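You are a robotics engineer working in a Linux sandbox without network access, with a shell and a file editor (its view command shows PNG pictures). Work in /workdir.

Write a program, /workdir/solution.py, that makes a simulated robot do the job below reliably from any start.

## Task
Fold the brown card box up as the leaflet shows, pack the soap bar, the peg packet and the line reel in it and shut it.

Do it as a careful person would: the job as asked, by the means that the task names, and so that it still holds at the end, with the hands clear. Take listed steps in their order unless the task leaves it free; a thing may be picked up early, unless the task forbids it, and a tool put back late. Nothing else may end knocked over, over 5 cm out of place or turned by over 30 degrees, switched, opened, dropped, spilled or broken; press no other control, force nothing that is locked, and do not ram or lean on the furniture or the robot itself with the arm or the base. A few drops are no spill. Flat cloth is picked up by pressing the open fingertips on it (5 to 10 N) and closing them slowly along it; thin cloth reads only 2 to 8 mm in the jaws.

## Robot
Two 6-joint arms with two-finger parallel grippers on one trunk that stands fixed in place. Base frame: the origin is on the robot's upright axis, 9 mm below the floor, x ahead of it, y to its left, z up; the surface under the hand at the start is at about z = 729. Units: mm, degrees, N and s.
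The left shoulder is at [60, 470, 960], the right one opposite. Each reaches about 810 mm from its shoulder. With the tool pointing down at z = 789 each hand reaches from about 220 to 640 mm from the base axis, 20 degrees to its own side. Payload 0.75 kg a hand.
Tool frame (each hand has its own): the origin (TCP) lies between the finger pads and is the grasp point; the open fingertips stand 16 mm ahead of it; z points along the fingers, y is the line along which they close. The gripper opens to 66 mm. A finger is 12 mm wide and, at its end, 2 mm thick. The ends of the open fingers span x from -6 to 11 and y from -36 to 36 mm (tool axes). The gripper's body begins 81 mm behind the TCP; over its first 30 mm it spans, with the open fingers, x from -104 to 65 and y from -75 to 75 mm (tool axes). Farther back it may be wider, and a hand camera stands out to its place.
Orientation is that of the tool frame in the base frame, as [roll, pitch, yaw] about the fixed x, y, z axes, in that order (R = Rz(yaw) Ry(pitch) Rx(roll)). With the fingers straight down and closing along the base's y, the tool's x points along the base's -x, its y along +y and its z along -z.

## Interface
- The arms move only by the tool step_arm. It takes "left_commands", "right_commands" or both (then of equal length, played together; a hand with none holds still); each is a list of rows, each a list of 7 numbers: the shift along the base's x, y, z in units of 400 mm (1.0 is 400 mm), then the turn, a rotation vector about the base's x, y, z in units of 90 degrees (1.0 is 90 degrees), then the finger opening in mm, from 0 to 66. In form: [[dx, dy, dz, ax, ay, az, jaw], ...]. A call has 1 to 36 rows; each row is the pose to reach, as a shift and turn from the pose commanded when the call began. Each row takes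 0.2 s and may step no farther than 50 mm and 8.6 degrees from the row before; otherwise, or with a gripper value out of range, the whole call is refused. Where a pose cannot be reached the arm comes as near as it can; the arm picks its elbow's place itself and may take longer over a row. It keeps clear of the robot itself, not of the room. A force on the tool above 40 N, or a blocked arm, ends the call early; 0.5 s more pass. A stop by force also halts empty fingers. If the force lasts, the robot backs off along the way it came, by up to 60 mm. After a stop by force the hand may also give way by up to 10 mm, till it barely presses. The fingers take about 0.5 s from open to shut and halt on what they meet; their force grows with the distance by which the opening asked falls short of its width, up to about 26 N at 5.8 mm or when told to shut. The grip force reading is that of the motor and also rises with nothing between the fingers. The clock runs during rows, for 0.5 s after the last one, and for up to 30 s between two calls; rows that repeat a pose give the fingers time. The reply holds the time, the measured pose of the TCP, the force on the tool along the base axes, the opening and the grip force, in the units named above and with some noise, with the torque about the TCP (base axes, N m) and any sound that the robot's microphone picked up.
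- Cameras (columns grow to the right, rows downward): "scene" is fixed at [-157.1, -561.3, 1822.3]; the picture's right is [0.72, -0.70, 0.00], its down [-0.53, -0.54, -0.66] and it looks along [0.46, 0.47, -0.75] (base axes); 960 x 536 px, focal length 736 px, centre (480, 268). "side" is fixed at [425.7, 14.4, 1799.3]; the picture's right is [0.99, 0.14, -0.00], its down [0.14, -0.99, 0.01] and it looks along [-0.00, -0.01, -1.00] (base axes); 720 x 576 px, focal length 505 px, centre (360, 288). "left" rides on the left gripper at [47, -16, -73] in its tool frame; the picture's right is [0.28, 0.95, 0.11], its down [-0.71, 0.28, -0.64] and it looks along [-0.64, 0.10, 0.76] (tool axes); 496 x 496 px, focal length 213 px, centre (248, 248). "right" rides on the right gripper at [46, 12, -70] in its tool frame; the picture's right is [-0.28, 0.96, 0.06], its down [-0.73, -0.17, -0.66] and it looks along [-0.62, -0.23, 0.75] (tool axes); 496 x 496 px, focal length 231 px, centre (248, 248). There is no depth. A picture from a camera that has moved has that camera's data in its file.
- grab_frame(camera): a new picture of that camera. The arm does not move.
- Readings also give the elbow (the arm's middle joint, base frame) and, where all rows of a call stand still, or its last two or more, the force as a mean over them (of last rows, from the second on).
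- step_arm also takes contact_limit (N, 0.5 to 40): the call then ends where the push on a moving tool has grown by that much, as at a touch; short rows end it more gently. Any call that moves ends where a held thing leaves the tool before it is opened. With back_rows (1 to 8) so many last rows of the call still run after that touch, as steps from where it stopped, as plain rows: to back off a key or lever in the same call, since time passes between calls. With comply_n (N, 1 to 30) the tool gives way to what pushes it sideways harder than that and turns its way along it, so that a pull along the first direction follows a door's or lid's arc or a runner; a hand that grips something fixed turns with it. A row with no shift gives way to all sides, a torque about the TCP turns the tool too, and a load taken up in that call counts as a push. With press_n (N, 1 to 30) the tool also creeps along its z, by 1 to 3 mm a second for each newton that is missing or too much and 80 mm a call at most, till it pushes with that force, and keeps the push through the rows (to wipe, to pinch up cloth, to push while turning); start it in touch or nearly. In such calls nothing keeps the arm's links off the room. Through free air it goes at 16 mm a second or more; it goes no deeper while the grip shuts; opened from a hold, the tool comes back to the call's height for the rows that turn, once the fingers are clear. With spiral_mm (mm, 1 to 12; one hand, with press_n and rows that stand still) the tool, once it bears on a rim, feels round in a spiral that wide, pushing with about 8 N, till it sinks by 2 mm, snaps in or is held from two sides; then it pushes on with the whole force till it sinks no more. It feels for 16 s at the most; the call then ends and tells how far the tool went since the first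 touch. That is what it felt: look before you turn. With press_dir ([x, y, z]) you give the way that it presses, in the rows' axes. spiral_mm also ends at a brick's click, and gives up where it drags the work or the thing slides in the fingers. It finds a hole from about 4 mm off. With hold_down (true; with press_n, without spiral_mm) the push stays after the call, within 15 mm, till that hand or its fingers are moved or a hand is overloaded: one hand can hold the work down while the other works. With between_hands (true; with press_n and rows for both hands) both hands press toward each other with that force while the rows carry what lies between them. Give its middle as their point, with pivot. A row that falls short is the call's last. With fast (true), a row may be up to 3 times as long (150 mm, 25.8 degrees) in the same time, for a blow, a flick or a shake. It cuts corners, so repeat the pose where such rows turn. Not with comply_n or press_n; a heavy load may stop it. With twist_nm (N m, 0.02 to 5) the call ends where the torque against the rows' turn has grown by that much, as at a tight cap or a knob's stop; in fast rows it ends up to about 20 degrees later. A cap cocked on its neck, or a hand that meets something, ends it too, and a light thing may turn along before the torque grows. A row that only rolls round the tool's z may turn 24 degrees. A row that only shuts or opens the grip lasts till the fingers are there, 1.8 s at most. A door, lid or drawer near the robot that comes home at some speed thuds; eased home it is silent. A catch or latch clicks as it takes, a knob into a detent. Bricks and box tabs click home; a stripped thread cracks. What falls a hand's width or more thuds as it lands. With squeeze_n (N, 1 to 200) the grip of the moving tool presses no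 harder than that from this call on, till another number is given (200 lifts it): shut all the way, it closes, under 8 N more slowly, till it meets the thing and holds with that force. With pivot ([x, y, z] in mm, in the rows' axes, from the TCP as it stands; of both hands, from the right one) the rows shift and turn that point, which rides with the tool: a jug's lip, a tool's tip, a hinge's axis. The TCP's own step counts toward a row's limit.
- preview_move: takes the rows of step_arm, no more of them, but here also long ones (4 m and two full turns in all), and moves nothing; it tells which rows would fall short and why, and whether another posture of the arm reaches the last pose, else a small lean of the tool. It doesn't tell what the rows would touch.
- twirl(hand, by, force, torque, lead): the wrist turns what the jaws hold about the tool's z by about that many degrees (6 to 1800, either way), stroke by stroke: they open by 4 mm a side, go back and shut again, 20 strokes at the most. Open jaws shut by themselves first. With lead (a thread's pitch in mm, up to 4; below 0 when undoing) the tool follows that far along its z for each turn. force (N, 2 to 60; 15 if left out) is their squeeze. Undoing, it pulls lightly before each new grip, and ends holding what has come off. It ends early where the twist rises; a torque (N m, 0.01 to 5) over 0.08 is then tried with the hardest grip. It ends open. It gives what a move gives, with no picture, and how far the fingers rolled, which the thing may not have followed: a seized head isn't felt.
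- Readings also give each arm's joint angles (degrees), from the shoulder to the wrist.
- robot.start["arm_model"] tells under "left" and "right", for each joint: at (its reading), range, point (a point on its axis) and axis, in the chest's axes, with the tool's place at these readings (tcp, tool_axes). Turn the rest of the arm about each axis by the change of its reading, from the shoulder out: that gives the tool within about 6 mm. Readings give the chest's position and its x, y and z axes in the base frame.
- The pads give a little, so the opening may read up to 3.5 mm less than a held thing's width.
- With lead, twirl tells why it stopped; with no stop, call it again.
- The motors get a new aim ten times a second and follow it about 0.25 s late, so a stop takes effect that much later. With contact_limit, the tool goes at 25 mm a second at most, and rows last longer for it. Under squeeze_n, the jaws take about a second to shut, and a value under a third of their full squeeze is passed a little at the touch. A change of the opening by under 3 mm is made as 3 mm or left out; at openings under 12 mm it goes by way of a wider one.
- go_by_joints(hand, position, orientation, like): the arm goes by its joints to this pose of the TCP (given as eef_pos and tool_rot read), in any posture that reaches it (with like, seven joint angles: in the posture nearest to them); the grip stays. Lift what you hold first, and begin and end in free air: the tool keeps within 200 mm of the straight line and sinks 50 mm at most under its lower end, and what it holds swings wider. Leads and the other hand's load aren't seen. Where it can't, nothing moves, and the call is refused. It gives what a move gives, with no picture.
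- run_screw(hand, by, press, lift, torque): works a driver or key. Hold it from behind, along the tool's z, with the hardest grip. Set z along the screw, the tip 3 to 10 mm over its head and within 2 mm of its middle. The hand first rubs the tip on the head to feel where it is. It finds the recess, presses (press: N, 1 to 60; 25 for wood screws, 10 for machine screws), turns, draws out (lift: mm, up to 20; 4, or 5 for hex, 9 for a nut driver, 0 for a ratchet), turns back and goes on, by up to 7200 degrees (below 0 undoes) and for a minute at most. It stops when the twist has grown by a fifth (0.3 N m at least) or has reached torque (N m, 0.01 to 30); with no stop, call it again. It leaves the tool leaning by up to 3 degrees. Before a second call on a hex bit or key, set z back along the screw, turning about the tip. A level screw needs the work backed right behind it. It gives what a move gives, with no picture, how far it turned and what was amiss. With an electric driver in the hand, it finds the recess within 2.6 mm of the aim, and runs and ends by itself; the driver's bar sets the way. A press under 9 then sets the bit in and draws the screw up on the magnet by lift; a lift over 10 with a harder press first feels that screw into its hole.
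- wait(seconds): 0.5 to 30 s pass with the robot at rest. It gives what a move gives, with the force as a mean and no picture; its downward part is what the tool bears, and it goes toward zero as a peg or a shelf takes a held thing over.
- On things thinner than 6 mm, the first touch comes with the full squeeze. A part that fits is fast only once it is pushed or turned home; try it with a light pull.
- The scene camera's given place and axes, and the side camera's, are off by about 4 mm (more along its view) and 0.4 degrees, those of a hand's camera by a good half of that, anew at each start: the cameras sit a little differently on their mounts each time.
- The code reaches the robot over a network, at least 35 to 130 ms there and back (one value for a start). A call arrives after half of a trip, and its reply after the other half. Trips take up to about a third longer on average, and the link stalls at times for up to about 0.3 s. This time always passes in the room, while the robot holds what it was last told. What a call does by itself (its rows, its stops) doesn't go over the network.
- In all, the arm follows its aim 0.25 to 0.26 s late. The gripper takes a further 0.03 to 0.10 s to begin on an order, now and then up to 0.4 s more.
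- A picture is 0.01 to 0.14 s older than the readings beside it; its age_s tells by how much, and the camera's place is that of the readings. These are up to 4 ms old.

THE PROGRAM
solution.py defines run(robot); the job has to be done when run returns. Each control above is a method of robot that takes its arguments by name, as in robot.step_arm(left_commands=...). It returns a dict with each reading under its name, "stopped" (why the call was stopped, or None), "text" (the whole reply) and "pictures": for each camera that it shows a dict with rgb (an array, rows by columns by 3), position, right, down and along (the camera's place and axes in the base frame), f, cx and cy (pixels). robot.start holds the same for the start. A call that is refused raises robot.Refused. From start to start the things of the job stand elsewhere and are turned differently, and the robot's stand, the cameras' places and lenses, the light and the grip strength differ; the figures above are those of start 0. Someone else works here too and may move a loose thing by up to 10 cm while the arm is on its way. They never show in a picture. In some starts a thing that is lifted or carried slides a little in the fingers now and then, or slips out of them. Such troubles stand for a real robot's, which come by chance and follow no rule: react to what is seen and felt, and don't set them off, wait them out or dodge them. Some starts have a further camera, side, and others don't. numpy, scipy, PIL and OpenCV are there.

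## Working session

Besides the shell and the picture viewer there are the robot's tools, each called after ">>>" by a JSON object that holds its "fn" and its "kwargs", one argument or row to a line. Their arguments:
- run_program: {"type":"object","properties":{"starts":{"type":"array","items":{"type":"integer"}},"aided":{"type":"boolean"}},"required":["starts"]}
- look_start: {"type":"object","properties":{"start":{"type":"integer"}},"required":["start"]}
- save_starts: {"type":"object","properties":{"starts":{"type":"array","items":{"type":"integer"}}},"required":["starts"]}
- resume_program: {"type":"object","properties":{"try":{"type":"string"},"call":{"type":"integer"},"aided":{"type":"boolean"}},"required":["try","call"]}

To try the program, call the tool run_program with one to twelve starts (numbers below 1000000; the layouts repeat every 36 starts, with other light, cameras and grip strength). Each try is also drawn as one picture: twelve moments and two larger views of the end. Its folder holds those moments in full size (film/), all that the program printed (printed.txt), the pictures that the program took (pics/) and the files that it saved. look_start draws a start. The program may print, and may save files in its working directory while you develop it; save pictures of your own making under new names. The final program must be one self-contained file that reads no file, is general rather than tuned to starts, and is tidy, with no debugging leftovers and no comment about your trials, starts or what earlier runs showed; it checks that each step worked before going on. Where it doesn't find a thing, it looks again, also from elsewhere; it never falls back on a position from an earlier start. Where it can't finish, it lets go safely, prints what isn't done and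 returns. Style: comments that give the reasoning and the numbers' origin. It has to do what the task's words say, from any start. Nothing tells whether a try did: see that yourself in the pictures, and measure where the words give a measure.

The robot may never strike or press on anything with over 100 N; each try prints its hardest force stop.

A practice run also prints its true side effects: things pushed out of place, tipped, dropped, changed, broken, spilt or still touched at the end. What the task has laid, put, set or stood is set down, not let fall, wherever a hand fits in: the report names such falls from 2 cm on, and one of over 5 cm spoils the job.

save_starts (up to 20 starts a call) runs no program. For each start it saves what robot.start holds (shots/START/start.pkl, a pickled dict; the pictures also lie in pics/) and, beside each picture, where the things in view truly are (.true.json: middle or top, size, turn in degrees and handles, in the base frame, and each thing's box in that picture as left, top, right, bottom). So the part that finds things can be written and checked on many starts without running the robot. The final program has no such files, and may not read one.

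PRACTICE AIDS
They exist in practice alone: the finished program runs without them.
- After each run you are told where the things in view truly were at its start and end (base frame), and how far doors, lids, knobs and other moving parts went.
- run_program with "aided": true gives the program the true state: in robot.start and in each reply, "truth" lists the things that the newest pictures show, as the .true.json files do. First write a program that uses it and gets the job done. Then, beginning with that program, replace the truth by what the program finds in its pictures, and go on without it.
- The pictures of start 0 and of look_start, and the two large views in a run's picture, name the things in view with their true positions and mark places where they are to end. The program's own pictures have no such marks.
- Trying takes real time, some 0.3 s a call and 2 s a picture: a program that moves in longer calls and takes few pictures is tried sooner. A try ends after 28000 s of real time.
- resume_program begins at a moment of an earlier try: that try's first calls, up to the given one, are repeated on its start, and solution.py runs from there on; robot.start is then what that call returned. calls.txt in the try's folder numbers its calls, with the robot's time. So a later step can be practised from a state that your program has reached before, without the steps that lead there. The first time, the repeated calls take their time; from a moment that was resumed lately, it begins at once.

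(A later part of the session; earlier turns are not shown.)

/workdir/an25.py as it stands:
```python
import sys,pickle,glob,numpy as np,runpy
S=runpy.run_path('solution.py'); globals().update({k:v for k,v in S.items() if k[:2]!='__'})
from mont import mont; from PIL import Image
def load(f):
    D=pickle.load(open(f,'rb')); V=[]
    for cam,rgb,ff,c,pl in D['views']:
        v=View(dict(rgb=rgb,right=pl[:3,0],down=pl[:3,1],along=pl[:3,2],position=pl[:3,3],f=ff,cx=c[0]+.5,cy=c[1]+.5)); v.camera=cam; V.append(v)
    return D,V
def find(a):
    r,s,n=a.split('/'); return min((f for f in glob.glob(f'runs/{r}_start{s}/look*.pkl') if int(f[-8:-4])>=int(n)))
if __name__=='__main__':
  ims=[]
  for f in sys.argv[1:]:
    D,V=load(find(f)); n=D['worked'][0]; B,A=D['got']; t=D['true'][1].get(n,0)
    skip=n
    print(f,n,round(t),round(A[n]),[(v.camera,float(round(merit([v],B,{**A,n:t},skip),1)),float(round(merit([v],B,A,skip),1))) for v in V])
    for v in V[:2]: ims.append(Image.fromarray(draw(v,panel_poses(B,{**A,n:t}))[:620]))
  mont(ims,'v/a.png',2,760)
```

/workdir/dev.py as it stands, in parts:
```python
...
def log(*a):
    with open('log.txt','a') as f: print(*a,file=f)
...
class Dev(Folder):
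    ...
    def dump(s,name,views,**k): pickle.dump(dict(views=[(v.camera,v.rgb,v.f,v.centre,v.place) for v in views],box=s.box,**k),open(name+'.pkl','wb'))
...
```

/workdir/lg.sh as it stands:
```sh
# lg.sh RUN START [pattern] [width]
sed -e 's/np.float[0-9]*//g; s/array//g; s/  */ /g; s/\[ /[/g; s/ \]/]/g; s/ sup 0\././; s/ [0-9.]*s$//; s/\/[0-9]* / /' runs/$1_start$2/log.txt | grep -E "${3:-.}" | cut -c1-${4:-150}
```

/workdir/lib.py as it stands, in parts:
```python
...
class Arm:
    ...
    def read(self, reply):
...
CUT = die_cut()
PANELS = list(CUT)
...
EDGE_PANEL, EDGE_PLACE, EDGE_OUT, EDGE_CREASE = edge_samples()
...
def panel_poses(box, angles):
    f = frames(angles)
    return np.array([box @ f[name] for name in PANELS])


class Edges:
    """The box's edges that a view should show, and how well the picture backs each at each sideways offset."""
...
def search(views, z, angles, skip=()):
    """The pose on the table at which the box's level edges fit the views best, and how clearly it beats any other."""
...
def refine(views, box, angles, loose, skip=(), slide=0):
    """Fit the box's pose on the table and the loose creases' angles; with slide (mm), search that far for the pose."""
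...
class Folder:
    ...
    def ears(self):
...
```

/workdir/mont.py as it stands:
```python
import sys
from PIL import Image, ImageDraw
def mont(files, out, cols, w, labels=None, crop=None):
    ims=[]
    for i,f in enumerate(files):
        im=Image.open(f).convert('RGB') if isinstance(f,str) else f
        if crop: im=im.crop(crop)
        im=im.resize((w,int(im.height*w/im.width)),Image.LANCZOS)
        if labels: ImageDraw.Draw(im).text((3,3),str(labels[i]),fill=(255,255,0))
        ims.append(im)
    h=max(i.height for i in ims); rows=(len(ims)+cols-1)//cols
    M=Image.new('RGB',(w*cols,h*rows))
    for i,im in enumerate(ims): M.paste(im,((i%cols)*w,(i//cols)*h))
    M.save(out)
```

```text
truly, parts that move: brown card box left side turns from 90 (shut) to 0 (open) degrees: 0 at the start, 0 to 147.9 on the way, 89.2 at the end; brown card box left back ear turns from 90 (shut) to 0 (open) degrees: 0 at the start, -27.8 to 143.3 on the way, 89.5 at the end; brown card box left front ear turns from 90 (shut) to 0 (open) degrees: -0 at the start, -27.8 to 145.7 on the way, 89.6 at the end; brown card box inner wall turns from 90 (shut) to 0 (open) degrees: -0 at the start, -1.2 to 108.2 on the way, 89.5 at the end; brown card box back wall turns from 90 (shut) to 0 (open) degrees: -0 at the start, -1.2 to 90.5 on the way, 89.1 at the end; brown card box front wall turns from 90 (shut) to 0 (open) degrees: -0 at the start, -0.3 to 91.4 on the way, 89.4 at the end; brown card box wall top turns from 90 (shut) to 0 (open) degrees: -0 at the start, -0 to 136.7 on the way, 89.7 at the end; brown card box right side turns from 90 (shut) to 0 (open) degrees: 0 at the start, 0 to 147.8 on the way, 89.2 at the end
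The box is folded, packed and shut.

start 385: the program ran to its end; ended at 1947 s after 1011 calls; force stops 1, the hardest at 40 N; side effects: none; picture: runs/128_start385/film.png
truly, at the start (base frame, mm): brown card box middle [407.0, 176.0, 726.0], turned -14.0 degrees; soap bar middle [397.0, -327.0, 739.0], turned -125.0 degrees; brown card box inside top [407.0, 178.0, 728.0], turned -14.0 degrees; peg packet middle [381.0, -220.0, 739.0], turned 17.0 degrees; line reel middle [323.0, -142.0, 739.0], turned -170.0 degrees; small white tray middle [365.0, -235.0, 731.0], turned 25.0 degrees; brown card box front wall middle [378.0, 65.0, 726.0], turned to -0.0 degrees (shut 90.0, open 0.0); brown card box wall top middle [371.0, 37.0, 726.0], turned to -0.0 degrees (shut 90.0, open 0.0); brown card box inner wall middle [364.0, 10.0, 726.0], turned to -0.0 degrees (shut 90.0, open 0.0); brown card box left front ear middle [260.0, 95.0, 726.0], turned to -0.0 degrees (shut 90.0, open 0.0); brown card box left side middle [289.0, 207.0, 726.0], turned to 0.0 degrees (shut 90.0, open 0.0); brown card box right front ear middle [496.0, 35.0, 726.0], turned to -0.0 degrees (shut 90.0, open 0.0); brown card box right side middle [525.0, 146.0, 726.0], turned to 0.0 degrees (shut 90.0, open 0.0); brown card box back wall middle [435.0, 288.0, 726.0], turned to -0.0 degrees (shut 90.0, open 0.0); brown card box left back ear middle [317.0, 318.0, 726.0], turned to 0.0 degrees (shut 90.0, open 0.0); brown card box right back ear middle [553.0, 257.0, 726.0], turned to 0.0 degrees (shut 90.0, open 0.0)
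truly, at the end (base frame, mm): brown card box middle [356.0, 88.0, 726.0], turned 4.0 degrees; soap bar middle [320.0, 69.0, 739.0], turned -177.0 degrees; brown card box inside top [356.0, 90.0, 728.0], turned 4.0 degrees; peg packet middle [353.0, 136.0, 739.0], turned 4.0 degrees; line reel middle [405.0, 70.0, 739.0], turned -155.0 degrees; small white tray middle [365.0, -235.0, 731.0], turned 25.0 degrees; brown card box back wall middle [349.0, 178.0, 752.0], turned to 87.7 degrees (shut 90.0, open 0.0); brown card box left back ear middle [282.0, 169.0, 752.0], turned to 89.5 degrees (shut 90.0, open 0.0); brown card box lid middle [356.0, 95.0, 777.0], turned to 92.8 degrees (shut 90.0, open 0.0); brown card box right lid wing middle [445.0, 99.0, 757.0], turned to 97.9 degrees (shut 90.0, open 0.0); brown card box left lid wing middle [267.0, 85.0, 757.0], turned to 97.8 degrees (shut 90.0, open 0.0); brown card box right side middle [453.0, 96.0, 752.0], turned to 89.6 degrees (shut 90.0, open 0.0); brown card box left side middle [260.0, 81.0, 752.0], turned to 89.6 degrees (shut 90.0, open 0.0)
truly, parts that move: brown card box front wall turns from 90 (shut) to 0 (open) degrees: -0 at the start, -2.8 to 91.3 on the way, 89.4 at the end; brown card box wall top turns from 90 (shut) to 0 (open) degrees: -0 at the start, -0 to 128.2 on the way, 89.9 at the end; brown card box inner wall turns from 90 (shut) to 0 (open) degrees: -0 at the start, -0.3 to 109.3 on the way, 89.3 at the end; brown card box left front ear turns from 90 (shut) to 0 (open) degrees: -0 at the start, -31.8 to 144.6 on the way, 89.6 at the end; brown card box left side turns from 90 (shut) to 0 (open) degrees: 0 at the start, 0 to 147.7 on the way, 89.6 at the end; brown card box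 right front ear turns from 90 (shut) to 0 (open) degrees: -0 at the start, -27.8 to 142.7 on the way, 89.6 at the end; brown card box right side turns from 90 (shut) to 0 (open) degrees: 0 at the start, 0 to 148.1 on the way, 89.6 at the end; brown card box back wall turns from 90 (shut) to 0 (open) degrees: -0 at the start, -1 to 90.5 on the way, 87.7 at the end
The box is folded, packed and shut.

start 422: the program ran to its end; ended at 2180 s after 1130 calls; force stops 5, the hardest at 55 N; side effects: none; picture: runs/128_start422/film.png
truly, at the start (base frame, mm): brown card box middle [412.0, 64.0, 725.0], turned -13.0 degrees; soap bar middle [556.0, -265.0, 739.0], turned 93.0 degrees; brown card box inside top [412.0, 65.0, 726.0], turned -13.0 degrees; peg packet middle [454.0, -265.0, 739.0], turned 112.0 degrees; line reel middle [373.0, -250.0, 739.0], turned -163.0 degrees; small white tray middle [475.0, -260.0, 730.0], turned 85.0 degrees; brown card box left side middle [293.0, 91.0, 725.0], turned to 0.0 degrees (shut 90.0, open 0.0); brown card box front wall middle [386.0, -48.0, 725.0], turned to -0.0 degrees (shut 90.0, open 0.0); brown card box left front ear middle [267.0, -21.0, 725.0], turned to -0.0 degrees (shut 90.0, open 0.0); brown card box inner wall middle [374.0, -104.0, 725.0], turned to -0.0 degrees (shut 90.0, open 0.0); brown card box left back ear middle [318.0, 202.0, 725.0], turned to 0.0 degrees (shut 90.0, open 0.0); brown card box back wall middle [437.0, 175.0, 725.0], turned to -0.0 degrees (shut 90.0, open 0.0); brown card box wall top middle [380.0, -77.0, 725.0], turned to -0.0 degrees (shut 90.0, open 0.0); brown card box right side middle [531.0, 36.0, 725.0], turned to 0.0 degrees (shut 90.0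, open 0.0); brown card box right front ear middle [505.0, -76.0, 725.0], turned to -0.0 degrees (shut 90.0, open 0.0); brown card box right back ear middle [556.0, 148.0, 725.0], turned to 0.0 degrees (shut 90.0, open 0.0)
truly, at the end (base frame, mm): brown card box middle [380.0, 89.0, 725.0], turned 6.0 degrees; soap bar middle [349.0, 65.0, 737.0], turned 5.0 degrees; brown card box inside top [379.0, 91.0, 726.0], turned 6.0 degrees; peg packet middle [375.0, 138.0, 738.0], turned -174.0 degrees; line reel middle [430.0, 77.0, 738.0], turned -180.0 degrees; small white tray middle [475.0, -260.0, 730.0], turned 85.0 degrees; brown card box back wall middle [371.0, 179.0, 751.0], turned to 87.5 degrees (shut 90.0, open 0.0); brown card box left back ear middle [303.0, 168.0, 751.0], turned to 89.4 degrees (shut 90.0, open 0.0); brown card box right back ear middle [439.0, 181.0, 751.0], turned to 89.4 degrees (shut 90.0, open 0.0); brown card box lid middle [379.0, 96.0, 777.0], turned to 92.1 degrees (shut 90.0, open 0.0); brown card box left lid wing middle [291.0, 84.0, 757.0], turned to 98.8 degrees (shut 90.0, open 0.0); brown card box right lid wing middle [469.0, 101.0, 757.0], turned to 95.0 degrees (shut 90.0, open 0.0); brown card box left side middle [283.0, 79.0, 751.0], turned to 89.7 degrees (shut 90.0, open 0.0); brown card box right side middle [476.0, 98.0, 751.0], turned to 89.4 degrees (shut 90.0, open 0.0)
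truly, parts that move: brown card box left side turns from 90 (shut) to 0 (open) degrees: 0 at the start, 0 to 148.4 on the way, 89.7 at the end; brown card box front wall turns from 90 (shut) to 0 (open) degrees: -0 at the start, -0.1 to 90.5 on the way, 89.4 at the end; brown card box left front ear turns from 90 (shut) to 0 (open) degrees: -0 at the start, -34.8 to 146.3 on the way, 89.6 at the end; brown card box inner wall turns from 90 (shut) to 0 (open) degrees: -0 at the start, -1.2 to 108.3 on the way, 88.5 at the end; brown card box left back ear turns from 90 (shut) to 0 (open) degrees: 0 at the start, -34.8 to 142.9 on the way, 89.4 at the end; brown card box back wall turns from 90 (shut) to 0 (open) degrees: -0 at the start, -2.5 to 90.5 on the way, 87.5 at the end; brown card box wall top turns from 90 (shut) to 0 (open) degrees: -0 at the start, -0 to 134.4 on the way, 90.7 at the end; brown card box right side turns from 90 (shut) to 0 (open) degrees: 0 at the start, 0 to 148.3 on the way, 89.4 at the end
The box is folded, packed and shut.

start 460: the program ran to its end; ended at 1854 s after 939 calls; force stops 0; side effects: none; picture: runs/128_start460/film.png
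truly, at the start (base frame, mm): brown card box middle [324.0, 174.0, 730.0], turned -10.0 degrees; soap bar middle [458.0, -112.0, 744.0], turned -127.0 degrees; brown card box inside top [325.0, 176.0, 732.0], turned -10.0 degrees; peg packet middle [378.0, -117.0, 744.0], turned 74.0 degrees; line reel middle [569.0, -103.0, 743.0], turned -26.0 degrees; brown card box front wall middle [304.0, 61.0, 730.0], turned to -0.0 degrees (shut 90.0, open 0.0); brown card box right side middle [445.0, 152.0, 730.0], turned to 0.0 degrees (shut 90.0, open 0.0); brown card box inner wall middle [294.0, 5.0, 730.0], turned to -0.0 degrees (shut 90.0, open 0.0); brown card box wall top middle [299.0, 32.0, 730.0], turned to -0.0 degrees (shut 90.0, open 0.0); brown card box left side middle [204.0, 195.0, 730.0], turned to 0.0 degrees (shut 90.0, open 0.0); brown card box right front ear middle [424.0, 39.0, 730.0], turned to -0.0 degrees (shut 90.0, open 0.0); brown card box back wall middle [345.0, 287.0, 730.0], turned to -0.0 degrees (shut 90.0, open 0.0); brown card box left front ear middle [184.0, 82.0, 730.0], turned to -0.0 degrees (shut 90.0, open 0.0); brown card box right back ear middle [465.0, 265.0, 730.0], turned to 0.0 degrees (shut 90.0, open 0.0); brown card box left back ear middle [224.0, 308.0, 730.0], turned to 0.0 degrees (shut 90.0, open 0.0); small white tray middle [478.0, -121.0, 735.0], turned -95.0 degrees
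truly, at the end (base frame, mm): brown card box middle [352.0, 87.0, 730.0], turned -2.0 degrees; soap bar middle [321.0, 68.0, 743.0], turned 178.0 degrees; brown card box inside top [352.0, 89.0, 732.0], turned -2.0 degrees; peg packet middle [355.0, 133.0, 743.0], turned -2.0 degrees; line reel middle [397.0, 64.0, 743.0], turned -49.0 degrees; brown card box back wall middle [354.0, 178.0, 756.0], turned to 87.6 degrees (shut 90.0, open 0.0); brown card box left back ear middle [286.0, 175.0, 756.0], turned to 89.5 degrees (shut 90.0, open 0.0); brown card box right back ear middle [422.0, 171.0, 756.0], turned to 89.4 degrees (shut 90.0, open 0.0); brown card box lid middle [352.0, 95.0, 780.0], turned to 93.0 degrees (shut 90.0, open 0.0); brown card box left lid wing middle [263.0, 94.0, 761.0], turned to 98.9 degrees (shut 90.0, open 0.0); brown card box left side middle [255.0, 90.0, 756.0], turned to 90.0 degrees (shut 90.0, open 0.0); brown card box right lid wing middle [441.0, 89.0, 761.0], turned to 98.2 degrees (shut 90.0, open 0.0); small white tray middle [479.0, -122.0, 735.0], turned -95.0 degrees; brown card box right side middle [448.0, 85.0, 756.0], turned to 89.5 degrees (shut 90.0, open 0.0)
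truly, parts that move: brown card box front wall turns from 90 (shut) to 0 (open) degrees: -0 at the start, -0.3 to 90.6 on the way, 89.4 at the end; brown card box right side turns from 90 (shut) to 0 (open) degrees: 0 at the start, 0 to 146.8 on the way, 89.5 at the end; brown card box inner wall turns from 90 (shut) to 0 (open) degrees: -0 at the start, -1.3 to 109 on the way, 88.3 at the end; brown card box wall top turns from 90 (shut) to 0 (open) degrees: -0 at the start, -0 to 137.5 on the way, 90.9 at the end; brown card box left side turns from 90 (shut) to 0 (open) degrees: 0 at the start, 0 to 149 on the way, 90 at the end; brown card box right front ear turns from 90 (shut) to 0 (open) degrees: -0 at the start, -25.1 to 137.3 on the way, 89.6 at the end; brown card box back wall turns from 90 (shut) to 0 (open) degrees: -0 at the start, -1.2 to 90.5 on the way, 87.6 at the end; brown card box left front ear turns from 90 (shut) to 0 (open) degrees: -0 at the start, -30.9 to 143.5 on the way, 89.6 at the end
The box is folded, packed and shut.
```

```bash
cd /workdir
for s in 46 85 123 160 198 236 274 311 348 385 422 460; do echo "== $s: $(grep -E '^[0-9]+ t[0-9]+/' runs/128_start$s/log.txt | awk '{print $3}' | uniq -c | awk '$2!="pose"{printf "%s%s ",$2,$1}') $(grep '# lid' runs/128_start$s/log.txt | cut -c4-18)"; sh lg.sh 128 $s 'force on|FAIL|meet|BAD|short|block' 125 | sed 's/the force on the tool passed its limit at/F/' | head -9; done
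```

```text
== 46: s-4 s+7 e++1 e-+1 e+-1 e--1 top5 front2 front1 w-4 w+6 flap3 back1   lid -0.5 0.986
 MOVE 1228.7 ["(row 1: the arm can't take that pose from this posture; short by 0.0 mm and 3.0 degrees)"] 7 [459. 468. 734.]
== 85: s-4 s+7 e++1 e-+1 e+-2 e--1 top5 front2 front1 w-4 w+5 flap3 back1   lid -0.5 0.985
587 t1086 pose [329. 90.1] 9.9 top=95 inner=84 | err 0.5 top-9 inner+9.81 0.1s BAD
594 t1101 pose [401.3 225.1] 0.1 top=95 inner=84 | err 0.8 top-9 inner+9.82 0.2s BAD
618 t1141 w- [403.2 225.1] 0.1 top=95 inner=84 w-=10 | err 1.3 top-9 inner+9.84 0.5s BAD
636 t1174 w- [403.3 225.7] -0.1 top=95 inner=84 w-=40 | err 0.9 top-9 inner+9.85 0.5s BAD
652 t1206 w- [405.9 225.5] -0.5 top=95 inner=84 w-=86 | err 0.7 top-9 inner+9.83 0.5s BAD
668 t1236 w- [406.1 225.2] -0.5 top=95 inner=84 w-=96 | err 0.8 top-9 inner+9.84 0.6s BAD
675 t1250 pose [367.6 225.] -0.4 top=95 inner=84 | err 0.6 top-9 inner+9 e+-+3.80 0.2s BAD
 MOVE 1280.4 ["(row 1: the arm can't take that pose from this posture; short by 0.0 mm and 3.0 degrees)"] 7 [472. 458. 723.]
698 t1288 w+ [365. 224.3] -0.2 top=95 inner=84 w+=9 | err 1.7 top-9 inner+9.82 0.5s BAD
== 123: s-4 s+6 e++1 e-+1 e+-1 e--1 top5 front2 front1 w-4 w+6 flap4 back1   lid -0.5 0.973
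359 t707 top [376.9 322.6] -0.1 top=15 inner=13 | err 0.9 top+12 inner-13.67 0.5s BAD
375 t735 top [376.3 331.8] -0.4 top=23 inner=21 | err 0.4 top+19 inner-21.65 0.6s BAD
394 t769 top [375.9 341.2] -0.7 top=56 inner=22 | err 0.5 top+20 inner-22.72 0.5s BAD
410 t800 top [374.4 344.5] -1.0 top=66 inner=22 | err 0.9 top+19 inner-22.72 0.5s BAD
435 t846 front [374.1 356.4] -1.4 front=19 top=66 inner=21 | err 0.7 top+17 inner-21.75 1.3s BAD
451 t878 front [372.6 363.6] -2.0 front=41 top=59 inner=20 | err 0.6 top+16 inner-20.74 1.3s BAD
458 t894 pose [373.2 364.7] -2.1 top=59 inner=20 s+=88 | err 1.1 top+16 inner-20.77 0.1s BAD
466 t913 pose [372.9 363.7] -2.0 top=59 inner=20 | err 0.6 top+16 inner-20.78 0.2s BAD
475 t936 pose [313.3 90.8] 9.6 top=59 inner=20 | err 0.7 top+16 inner-20.77 0.1s BAD
== 160: s-4 s+6 e++1 e-+1 e+-1 e--1 top5 front2 front1 w-5 w+4 flap3 back1   lid -2.0 0.968
114 t212 s- [395.8 224.6] 10.1 s-=77 e--=-1 e-+=-1 | err 1.0 e-++15.68 1.2s BAD
 MOVE 1069.3 row 3 (left hand): F 42 [] 24 [311. 465. 756.]
 MOVE 1077.9 row 4 (left hand): F 40 [] 13 [294. 465. 755.]
 MOVE 1107.1 row 1 (left hand): F 50 [] 1 [278. 467. 739.]
 MOVE 1110.3 row 3 (left hand): F 40 [] 24 [314. 467. 756.]
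 MOVE 1119.0 row 5 (left hand): F 40 [] 13 [298. 467. 755.]
 MOVE 1138.6 row 2 (left hand): F 49 [] 2 [283. 477. 739.]
 MOVE 1141.8 row 2 (left hand): F 40 [] 3 [289. 477. 739.]
 MOVE 1188.5 row 10 (left hand): F 56 [] 10 [305. 469. 760.]
== 198: s-4 s+5 e++1 e-+1 e+-1 e--2 top5 front2 front1 w-4 w+5 flap3 back1   lid 2.0 0.9636
278 t596 e-- [405.5 312.5] -1.7 e--=86 | err 1.2 e---87.65 0.5s BAD
 MOVE 838.5 ["(row 1: the arm can't take that pose from this posture; short by 0.0 mm and 3.0 degrees)"] 7 [374. 252. 742.]
 MOVE 907.9 ["(row 2: the arm would meet the robot's body; short by 8.0 mm and 0.0 degrees)"] 23 [278. 362. 816.]
 MOVE 974.7 row 4 (right hand): F 40 [] 4 [329. 201. 729.] [321. 27. 763.]
553 t1116 w- [400.4 225.3] 0.1 top=91 inner=88 w-=35 | err 1.6 top-5 inner+5 w--14.79 0.5s BAD
== 236: s-4 s+7 e++1 e-+1 e+-1 e--2 top5 front2 front1 w-4 w+4 flap3 back1   lid 0.0 0.9565
 MOVE 174.8 row 1 (left hand): F 40 [] 1 [311. 182. 736.]
 MOVE 295.8 ["(row 1: the arm can't take that pose from this posture; short by 0.0 mm and 4.0 degrees)"] 1 [465. 249. 733.]
 MOVE 335.9 ["(row 1: the arm can't take that pose from this posture; short by 0.0 mm and 4.0 degrees)"] 1 [469. 252. 732.]
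 MOVE 363.3 ["(row 1: the arm can't take that pose from this posture; short by 0.0 mm and 4.0 degrees)"] 7 [477. 259. 729.]
 MOVE 391.7 ["(row 1: the arm can't take that pose from this posture; short by 0.0 mm and 3.0 degrees)"] 1 [458. 250. 728.]
325 t636 e-- [403.3 320.7] 5.3 e--=85 | err 1.1 e---86.74 0.6s BAD
405 t782 top [369.9 327.7] 0.6 top=27 inner=12 | err 0.7 top+12 inner-12.73 0.5s BAD
420 t810 top [368.6 335.3] 0.3 top=65 inner=12 | err 0.6 top+11 inner-12.76 0.6s BAD
435 t839 top [367.8 338.3] 0.2 top=73 inner=12 | err 0.5 top+11 inner-12.77 0.5s BAD
== 274: s-4 s+6 e++1 e-+1 e+-1 e--1 top6 front3 front1 w-3 w+5 flap3 back1   lid 0.5 0.9787
 MOVE 336.6 ["(row 1: the arm can't take that pose from this posture; short by 0.0 mm and 4.0 degrees)"] 7 [474. 253. 735.]
 MOVE 365.2 ["(row 1: the arm can't take that pose from this posture; short by 0.0 mm and 3.0 degrees)"] 7 [461. 248. 737.]
 MOVE 759.7 ["(row 1: the arm can't take that pose from this posture; short by 0.0 mm and 3.0 degrees)"] 1 [366. 192. 739.]
 MOVE 788.7 ["(row 1: the arm can't take that pose from this posture; short by 0.0 mm and 3.0 degrees)"] 1 [365. 201. 738.]
 MOVE 890.4 ["(row 1: the arm can't take that pose from this posture; short by 0.0 mm and 3.0 degrees)"] 7 [366. 253. 748.]
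 MOVE 927.4 ["(row 1: the arm can't take that pose from this posture; short by 0.0 mm and 3.0 degrees)"] 1 [362. 279. 744.]
 MOVE 1072.6 row 6 (left hand): F 40 [] 21 [295. 233. 735.] [371. 43. 777.]
 MOVE 1308.5 ["(row 1: the arm can't take that pose from this posture; short by 0.0 mm and 4.0 degrees)"] 7 [443. 468. 746.]
 MOVE 1338.4 ["(row 1: the arm can't take that pose from this posture; short by 0.0 mm and 3.0 degrees)"] 1 [423. 468. 736.]
== 311: s-4 s+8 e++1 e-+1 e+-1 e--1 top5 front2 front1 w-4 w+5 flap4 back1   lid 0.5 0.9747
== 348: s-4 s+5 e++1 e-+1 e+-1 e--1 top5 front3 front1 w-4 w+5 flap3 back1   lid 0.0 0.9783
 MOVE 624.4 ["(row 1: the arm can't take that pose from this posture; short by 0.0 mm and 3.0 degrees)"] 7 [381. 166. 744.]
 MOVE 1045.0 row 2 (left hand): F 42 [] 7 [306. 465. 747.]
== 385: s-4 s+6 e++1 e-+1 e+-1 e--1 top5 front3 front1 w-4 w+6 flap3 back1   lid -1.5 0.911
 MOVE 361.3 row 1 (left hand): F 40 [] 7 [470. 251. 740.]
368 t722 top [378.1 325.8] 0.1 top=21 inner=9 | err 1.0 top+8 inner-9.72 0.6s BAD
404 t781 top [377.3 347.7] 0.2 top=33 inner=10 | err 1.1 top+9 inner-10.72 0.6s BAD
420 t812 top [376.3 353.7] 0.1 top=75 inner=10 | err 0.7 top+9 inner-10.78 0.6s BAD
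444 t857 front [375.4 364.3] -0.2 front=20 top=76 inner=10 | err 1.4 top+9 inner-10.77 1.4s BAD
465 t895 front [375.5 379.] -0.2 front=30 top=72 inner=9 | err 1.3 top+8 inner-9.76 1.5s BAD
759 t1445 w+ [352.5 215.9] 5.3 top=90 inner=89 e--=90 e+-=90 w+=98 | err 2.6 top-4 inner+4 e+-+9 e++-3.77 0.6s BAD
766 t1458 pose [380.9 223.5] 0.2 top=90 inner=89 e--=90 e+-=90 | err 1.8 top-4 inner+4 e--+6 e+-+8.83 0.2s BAD
786 t1499 flap [384. 219.2] 0.8 top=90 inner=89 e--=90 e+-=90 flap=27 | err 4.3 top-4 s-+3 flap-3.83 0.5s BAD
== 422: s-4 s+6 e++1 e-+1 e+-1 e--1 top5 front2 front1 w-7 w-4 w+4 flap3 back1   lid 1.5 0.9742
 MOVE 217.9 row 3 (left hand): F 40 [] 11 [336. 196. 743.]
 MOVE 1108.3 row 1 (left hand): F 55 [] 1 [300. 461. 742.]
 MOVE 1152.4 row 1 (left hand): F 53 [] 1 [300. 460. 742.]
 MOVE 1277.5 row 1 (left hand): F 51 [] 1 [295. 460. 743.]
 # FAIL lid a crease (wing) stays at 1 degrees
 MOVE 1488.6 row 10 (left hand): F 52 [] 10 [314. 467. 751.]
== 460: s-4 s+5 e++1 e-+1 e+-1 e--1 top5 front2 front1 w-4 w+5 flap3 back1   lid -1.5 0.940
 MOVE 1213.1 ["(row 1: the arm can't take that pose from this posture; short by 0.0 mm and 4.0 degrees)"] 7 [471. 449. 738.]
```

```bash
cd /workdir && sh lg.sh 128 422 . 140 | sed 's/the force on the tool passed its limit at/F/' | awk '/# spot/{n++} n>=5' | sed -n '1,62p' | grep -v "^ # ((" | cut -c1-125
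```

```text
 # spot [402 450 0] 0
539 t1073 pose [400.8 226.2] 0.3 inner=89 top=90 | err 1.9 inner+4 top-4.81
 # bite -4.9 -6.6 -6.4 52.8 52.8
 in -10.3,2.6 out 42.2,-3.3 (-4.4) P [0. 0. -17.] F [-3.8 -1.8 32.2] o 52.8 g 9.0 
 in -10.4,3.6 out 29.4,16.7 (29.6) P [0. 0. -17.] F [-2.3 -2. 20.2] o 41.9 g 0.1 w-=0 
 MOVE 1108.3 row 1 (left hand): F 55 [] 1 [300. 461. 742.]
568 t1118 w- [399.9 226.3] 0.4 inner=89 top=90 w-=0 | err 2.6 inner+4 top-4.80
 # bite -4.6 -6.1 -5.8 53.5 53.5
 in -9.8,2.9 out 43.4,-2.5 (-3.3) P [0. 0. -17.] F [-2.7 -0.8 27.2] o 53.5 g 4.9 
 in -8.9,3.5 out 29.5,15.9 (28.4) P [0. 0. -17.] F [-1.7 -0.7 17.7] o 40.3 g 0.0 w-=0 
 MOVE 1152.4 row 1 (left hand): F 53 [] 1 [300. 460. 742.]
596 t1162 w- [398.9 226.8] 0.5 inner=89 top=90 w-=0 | err 2.7 inner+4 top-4.81
 # bite -4.2 -5.7 -6.1 45.2 44.6
 in -9.3,2.4 out 35.0,-2.4 (-3.9) P [0. 0. -17.] F [1.4 2.4 24.2] o 44.6 g 0.0 
 in -9.5,2.9 out 27.5,15.2 (29.0) P [0. 0. -17.] F [-6.9 -0.3 24.1] o 38.9 g 0.1 w-=0 
623 t1201 w- [398.8 226.6] 0.5 inner=89 top=90 w-=0 | err 2.3 inner+4 top-4.80
 # bite -5.1 -6.6 -6.6 54.8 54.8
 in -11.1,2.7 out 43.4,-3.6 (-4.7) P [0. 0. -17.] F [-3.2 0.7 28.2] o 54.8 g 8.6 
 in -9.9,3.4 out 30.4,15.9 (27.6) P [0. 0. -17.] F [0.1 0.4 15.9] o 42.2 g 0.3 w-=0 
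649 t1243 w- [397.3 226.6] 0.7 inner=89 top=90 w-=0 | err 2.7 inner+4 top-4.81
 # bite -5.3 -6.8 -7.2 55.4 55.4
 in -11.9,2.5 out 43.0,-4.4 (-5.9) P [0. 0. -17.] F [-3.1 -5.3 28.3] o 55.4 g 8.6 
 in -10.2,3.2 out 30.5,15.8 (27.4) P [0. 0. -17.] F [-2. -1.3 17.4] o 42.6 g 0.0 w-=0 
 MOVE 1277.5 row 1 (left hand): F 51 [] 1 [295. 460. 743.]
678 t1287 w- [395.9 227.4] 0.9 inner=89 top=90 w-=1 | err 2.7 inner+4 top-4.81
 # bite -5.9 -8.5 -6.8 44.6 44.6
 in -0.3,-4.8 out 44.0,-10.1 (-13.0) P [0. 0. -17.] F [0.7 -0.8 6.3] o 44.6 g 0.0 
 in -1.0,-4.1 out 37.1,9.8 (14.8) P [0. 0. -17.] F [-9.3 -0.6 5.6] o 40.6 g 0.0 w-=1 
705 t1326 w- [367.5 223.8] -2.8 inner=89 top=90 e+-=90 w-=1 | err 2.9 e---4 inner+4 top-4.78
 # bite -3.7 -3.2 -1.8 43.6 43.6
 in 0.0,-3.0 out 43.6,-4.4 (-5.7) P [0. 0. -17.] F [-4.4 0.1 4.8] o 43.6 g 0.5 
 in -4.8,-2.4 out 30.9,10.6 (19.0) P [0. 0. -17.] F [-8.6 -0.4 4.5] o 38.0 g 0.1 w-=1 
722 t1355 w- [358.2 226.3] -2.6 e--=90 inner=89 top=91 e+-=90 w-=1 | err 2.9 e---5 inner+4 top-5.79
 # FAIL lid a crease (wing) stays at 1 degrees
731 t1372 pose [358.2 226.3] -2.6 e--=90 inner=89 top=91 e+-=90 | err 1.8 e---5 inner+4 top-5 e+--5.76
 # spot [402 450 0] 0
738 t1387 pose [400.4 226.4] -0.0 e--=90 inner=89 top=91 e+-=90 | err 2.2 e---5 inner+4 top-5 e+--6.80
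 # bite -4.9 -6.4 -6.4 53.1 53.1
 in -10.6,3.0 out 42.1,-2.9 (-3.9) P [0. 0. -17.] F [-3.7 2.7 26.6] o 53.1 g 8.8 
 in -11.2,3.5 out 37.6,20.1 (28.1) P [0. 0. -17.] F [-10.2 1. 27.6] o 51.5 g 6.9 w-=27 
763 t1429 w- [400.2 226.1] 0.1 e--=90 inner=89 top=91 e+-=90 w-=12 | err 2.7 e---6 inner+4 top-5.80
 # crease w- 5.3 (25, -1)
 in -14.1,3.0 out 41.6,0.3 (0.4) P [0. 0. -17.] F [-7.1 0.4 31.3] o 55.8 g 8.1 
 in -14.6,3.8 out 17.8,35.7 (63.5) P [0. 0. -17.] F [-11.9 -1.9 31.6] o 45.5 g 6.7 w-=75 
781 t1463 w- [400.2 226.2] 0.1 e--=90 inner=89 top=91 e+-=90 w-=42 | err 2.4 e---6 inner+4 top-5.82
 # crease w- 5.3 (25, -1)
 # [26. 45. 165. 23. 11.]
 in -24.6,5.4 out -12.5,10.7 (139.6) P [0. 0. -17.] F [-1. 2.5 31.] o 13.2 g 12.4 w-=149 
 MOVE 1488.6 row 10 (left hand): F 52 [] 10 [314. 467. 751.]
799 t1498 w- [402.6 225.4] -0.8 e--=90 inner=89 top=91 e+-=90 w-=88 | err 2.7 e---6 inner+4 top-5.81
 # crease w- 0.2 (0, -1)
 # [52. 36. 165. 14. 27.]
 in -51.6,3.5 out -27.0,9.8 (160.1) P [0. 0. -17.] F [3.3 -1.4 20.5] o 25.4 g 0.1 w-=166 
814 t1528 w- [402.3 225.4] -0.7 e--=90 inner=89 top=91 e+-=90 w-=99 | err 2.7 e---6 inner+4 top-5.81
 # spot [365 450 0] 0
822 t1548 pose [366.3 227.] -0.6 e--=90 inner=89 top=91 e+-=90 | err 0.9 e---6 inner+4 top-5 e+--7.72
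 # bite -2.6 -4.0 -3.1 51.5 47.9
 in -2.9,3.8 out 44.9,1.3 (1.6) P [0. 0. -17.] F [1.3 -0.6 20.5] o 47.9 g 7.1 
 in -5.9,4.2 out 38.2,18.7 (26.0) P [0. 0. -17.] F [12. -1.1 16.2] o 46.5 g 7.1 w+=24 
```

```bash
cd /workdir && cat > an31.py <<'E'
# statistics of the first (flat) peels: python3 an31.py [name] RUN..
import re,glob,sys,numpy as np
np.set_printoptions(precision=1,suppress=True,linewidth=200)
num=lambda s:[float(x) for x in re.findall(r'-?\d+\.?\d*',s)]
R={}
for r in [a for a in sys.argv[1:] if a.isdigit()]:
  for f in sorted(glob.glob(f'runs/{r}_start*/log.txt')):
    L=open(f).read().split('\n')
    for i,l in enumerate(L):
        if '# bite' in l:
            j=next(k for k in range(i,len(L)) if re.match(r'\d+ t\d+/',L[k]))
            ins=[x for x in L[i:j] if x.strip().startswith('in ')]
            a,b=num(ins[0]),num(ins[1]); name=L[j].split()[2]
            stop=any('force on' in x for x in L[i-2:j])
            rest=re.search(re.escape(name)+r'=(-?\d+)',L[j])
            R.setdefault(name,[]).append((f[5:-8].replace('_start','/'),num(l)+a[:4]+[a[10],a[12],b[0],b[4],b[12],float(rest[1]) if rest else 0,stop]))
print('level lean slope held open | inx inz outx outz Fz g | inx2 ang2 g2 rest stop')
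for n,v in R.items():
    A=np.array([x[1] for x in v]); ok=A[:,14]>=5
    print(n,len(A),ok.sum(),'stops',A[:,15].sum()); print('  ok ',np.median(A[ok],0)[:15]); print('  sd ',A[ok].std(0)[:15])
    if (~ok).any(): print('  bad',np.median(A[~ok],0)[:15])
    if n in sys.argv:
        for (f,x),o in zip(v,ok):
            if not o or x[15]: print('    ',f,np.array(x))
E
python3 an31.py s+ 123 128 | sed 's/  */ /g'
```

```text
level lean slope held open | inx inz outx outz Fz g | inx2 ang2 g2 rest stop
s- 24 24 stops 1.0
 ok [-2.7 -3.2 -3. 60.2 55.3 -4.6 1.8 50.5 -0.9 21.6 6.5 -5.4 52.8 6.3 26. ]
 sd [0.5 0.6 0.6 0.4 1.7 1.9 0.6 0.4 0.9 4.3 1.4 1.3 1.6 2.3 4.4]
s+ 35 24 stops 0.0
 ok [-2.7 -3.5 -2.9 60.1 56. -5.2 1.9 50.7 -0.9 19.2 6.3 -6.7 53.6 0.1 16.5]
 sd [0.2 0.2 0.2 0.3 1.3 1.5 0.9 0.8 1.1 1.5 1.3 1.3 1.6 2.4 5.1]
 bad [-2.6 -3.5 -2.9 60.2 55.6 -4.4 1.9 50.6 -0.9 18.5 6.5 -7.8 55.6 0.1 0. ]
 123/111 [-2.4 -3. -2.6 60.2 57.7 -7. 2.7 50.6 0.1 21.3 7.2 -8.7 57.4 0.1 2. 0. ]
 123/187 [-2.8 -3.5 -3.1 60.1 54. -3. 2.3 51. -0.7 18.2 5.8 -5.8 53.6 0.1 2. 0. ]
 123/261 [-2.5 -3.7 -2.8 60.5 56.4 -6.1 1.3 50.3 -1.4 19.1 6.8 -8.9 54.6 0.1 0. 0. ]
 123/261 [ -2.6 -2.9 -2.6 60.7 58.8 -10.2 1.3 48.5 -1.4 19. 7.8 -10.3 56.6 0. 0. 0. ]
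 123/261 [-2.4 -3.6 -2.9 60.7 54. -3.3 1.3 50.6 -1.4 19.2 6.5 -8. 55.4 0. 0. 0. ]
 123/261 [ -2.6 -3. -2.8 60.2 56.6 -8. 1.3 48.5 -1.4 15.7 7.5 -11. 60.2 0.1 0. 0. ]
 123/423 [-3. -3.5 -3. 60.4 55.5 -4.4 2. 51. -0.9 18.4 5.6 -6.8 53.5 0.1 1. 0. ]
 128/160 [-2.8 -4. -2.9 60.3 55.6 -3.9 2.6 51.6 -0.3 18.5 5.6 -7.5 54.1 0. 4. 0. ]
 128/236 [-2.2 -3.4 -2.7 60.2 57.6 -6.3 3.3 51.3 0.6 18.9 5.7 -7.5 56.9 0.1 0. 0. ]
 128/46 [-2.5 -3.4 -2.9 60. 54.3 -4.4 1.9 49.8 -0.8 16.1 6.8 -7.8 55.6 0.1 2. 0. ]
 128/85 [-2.8 -4. -3.4 60. 52.8 -2.3 0.7 50.4 -2.4 17.6 1.6 -7.3 55.8 0.1 0. 0. ]
top 27 24 stops 0.0
 ok [-2.6 -3.4 -2.9 61.1 58.8 -3.7 2. 55.2 -1. 20.3 0.1 -2.7 51. 4.6 16. ]
 sd [0.2 0.3 0.2 0.3 0.3 0.6 0.5 0.6 0.5 1.6 0.7 0.9 0.9 2. 2.9]
 bad [-2.7 -3.9 -3.1 61.2 58.9 -3.7 2.7 55.2 -0.5 23.1 0.2 -2.8 51.5 0.1 1. ]
front 24 24 stops 0.0
 ok [-2.5 -3.4 -3. 60.8 55.8 -5.5 1.9 50.8 -1.1 19.2 5.7 -7.3 54.9 5. 20. ]
 sd [0.2 0.3 0.2 0.6 1.7 1.8 0.6 0.7 0.5 1.6 2.2 1. 1.4 2.1 4.1]
w- 53 23 stops 11.0
 ok [-3.1 -4. -3.4 51.7 48.8 -5.9 1.9 43. -1.3 26.4 6.3 -6. 23.9 6.9 11. ]
 sd [ 0.7 1. 1.1 1. 2.2 2.4 0.9 0.9 1.3 8.8 2.6 2.5 13.6 1. 7.7]
 bad [ -0.6 -0.8 -1. 43.7 43.7 -34.5 107.2 9.6 106.7 0.3 0.1 -37.2 91. 0.1 0. ]
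w+ 23 23 stops 0.0
 ok [-3. -4.1 -3.3 51.7 48. -5.2 2.1 42.7 -0.7 18.7 6.1 -8.3 24.9 7.1 9. ]
 sd [0.3 0.3 0.2 0.5 1.5 2.2 1.1 1.6 1.3 2.4 1.3 1.6 1.7 0.6 1. ]
flap 24 23 stops 0.0
 ok [-2.9 -3.6 -3.4 51.4 48. -5.3 1.8 42.6 -0.9 22.1 6.6 -6.2 54.3 6.7 28. ]
 sd [0.2 0.2 0.2 0.3 1.4 1.5 1.1 0.8 1.1 2.9 1.2 0.9 1.4 1.2 2. ]
 bad [-3.2 -4. -3.6 50.7 47.3 -6.9 -0.9 40.3 -3.9 18. 5.7 -9.9 58.5 0. 1. ]
```

```bash
cd /workdir && cat > an32.py <<'E'
# ear merit margins
import os; os.environ['OMP_NUM_THREADS']=os.environ['OPENBLAS_NUM_THREADS']='1'
from an25 import *; from multiprocessing import Pool; import cv2,re; cv2.setNumThreads(1)
def parts(views,box,angles,name):
    panels=panel_poses(box,angles); out=np.zeros((4,2))
    u,v=abs(EDGE_PLACE[:,0]),abs(EDGE_PLACE[:,1])
    kind=np.where(EDGE_CREASE,3,np.where(u<99.8,0,np.where(u>145.9,1,2)))
    for view in views:
        e=Edges(view,view.place,panels,1,set(PANELS)-{name})
        for k in range(4):
            w=e.weight*(kind[e.index]==k); out[k]+=[w@e.score.max(1,initial=0),w.sum()]
    return out
def one(f):
    D,V=load(f); B,T,C=D['true']; n=D['worked'][0]
    V=[v for v in V if v.camera!='side']; box,A=D['before']
    box=refine(V,box,A,[],[n],12)[0]
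    b2,A2,_=refine(V,box,A,[CUT[n][0]],[n])
    span=np.arange(-36,115,2.)
    return f,T[n],A[CUT[n][0]],T[CUT[n][0]],A2[CUT[n][0]],np.array([parts(V,box,{**A,n:a},n) for a in span]),np.array([parts(V,b2,{**A2,n:a},n) for a in span])
if __name__=='__main__':
    fs=[]
    for g in glob.glob('runs/12[38]_start*/log.txt'):
        r,s=re.findall(r'\d+',g)
        fs+=[find(f'{r}/{s}/{l.split()[0]}') for l in open(g) if re.match(r'\d+ t\S+ e[+-]',l)]
    pickle.dump(Pool(2).map(one,fs),open('/tmp/ears.pkl','wb'))
E
python3 an32.py; cat > /tmp/q.py <<'E'
import pickle,numpy as np
np.set_printoptions(precision=1,suppress=True,linewidth=200)
R=pickle.load(open('/tmp/ears.pkl','rb')); span=np.arange(-36,115,2.)
print(len(R),'side stale',np.percentile([r[2]-r[3] for r in R],[0,5,50,95,100]),'refit',np.percentile([r[4]-r[3] for r in R],[0,5,50,95,100]))
for j in (5,6):
  for w in ([1,1,1,0],[0,1,1,0],[.5,1,1,0],[0,1,.5,0]):
    for b in (.35,.5):
        M=[]
        for r in R:
            m=(r[j][...,0]-b*r[j][...,1])@w; near=abs(span-r[1])<6; M.append(m[near].max()-m[abs(span-r[1])>12].max())
        print(j,w,b,np.sort(M)[:7],np.median(M).round(1))
E
python3 /tmp/q.py
```

```text
100 side stale [-2.2 -1.7 -0.7  0.5 10.6] refit [-1.2 -0.7 -0.2  0.4  2.4]
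5 [1, 1, 1, 0] 0.35 [-5.8 -2.8 -0.6  0.6  0.8  1.1  1.9] 12.3
5 [1, 1, 1, 0] 0.5 [-1.4  1.   2.4  2.4  2.9  3.6  3.7] 13.7
5 [0, 1, 1, 0] 0.35 [0.4 1.6 4.6 5.2 5.8 5.9 6. ] 13.2
5 [0, 1, 1, 0] 0.5 [0.7 2.9 3.8 4.2 5.4 6.2 6.4] 13.3
5 [0.5, 1, 1, 0] 0.35 [-1.8  1.9  2.3  3.5  4.   4.6  5.7] 14.2
5 [0.5, 1, 1, 0] 0.5 [1.4 3.3 4.8 4.8 5.3 6.1 6.6] 14.9
5 [0, 1, 0.5, 0] 0.35 [0.3 1.  2.4 3.4 4.  4.5 4.6] 10.0
5 [0, 1, 0.5, 0] 0.5 [0.5 1.8 1.8 3.1 4.1 4.2 4.7] 9.7
6 [1, 1, 1, 0] 0.35 [-5.7 -2.5 -0.7  0.8  1.7  2.2  3.8] 11.9
6 [1, 1, 1, 0] 0.5 [-1.3  0.9  2.3  3.7  4.2  5.5  5.7] 13.7
6 [0, 1, 1, 0] 0.35 [0.4 1.6 4.3 5.8 6.1 6.5 6.6] 13.0
6 [0, 1, 1, 0] 0.5 [0.7 2.9 4.8 6.1 6.3 6.5 6.6] 13.3
6 [0.5, 1, 1, 0] 0.35 [-1.7  1.9  2.8  3.   3.8  6.2  6.9] 14.2
6 [0.5, 1, 1, 0] 0.5 [1.4 3.3 4.5 5.1 5.9 6.9 7.2] 14.9
6 [0, 1, 0.5, 0] 0.35 [0.3 1.1 3.3 3.6 4.1 4.5 5.5] 9.9
6 [0, 1, 0.5, 0] 0.5 [0.5 1.8 3.4 3.5 4.3 4.8 5.6] 9.8
```

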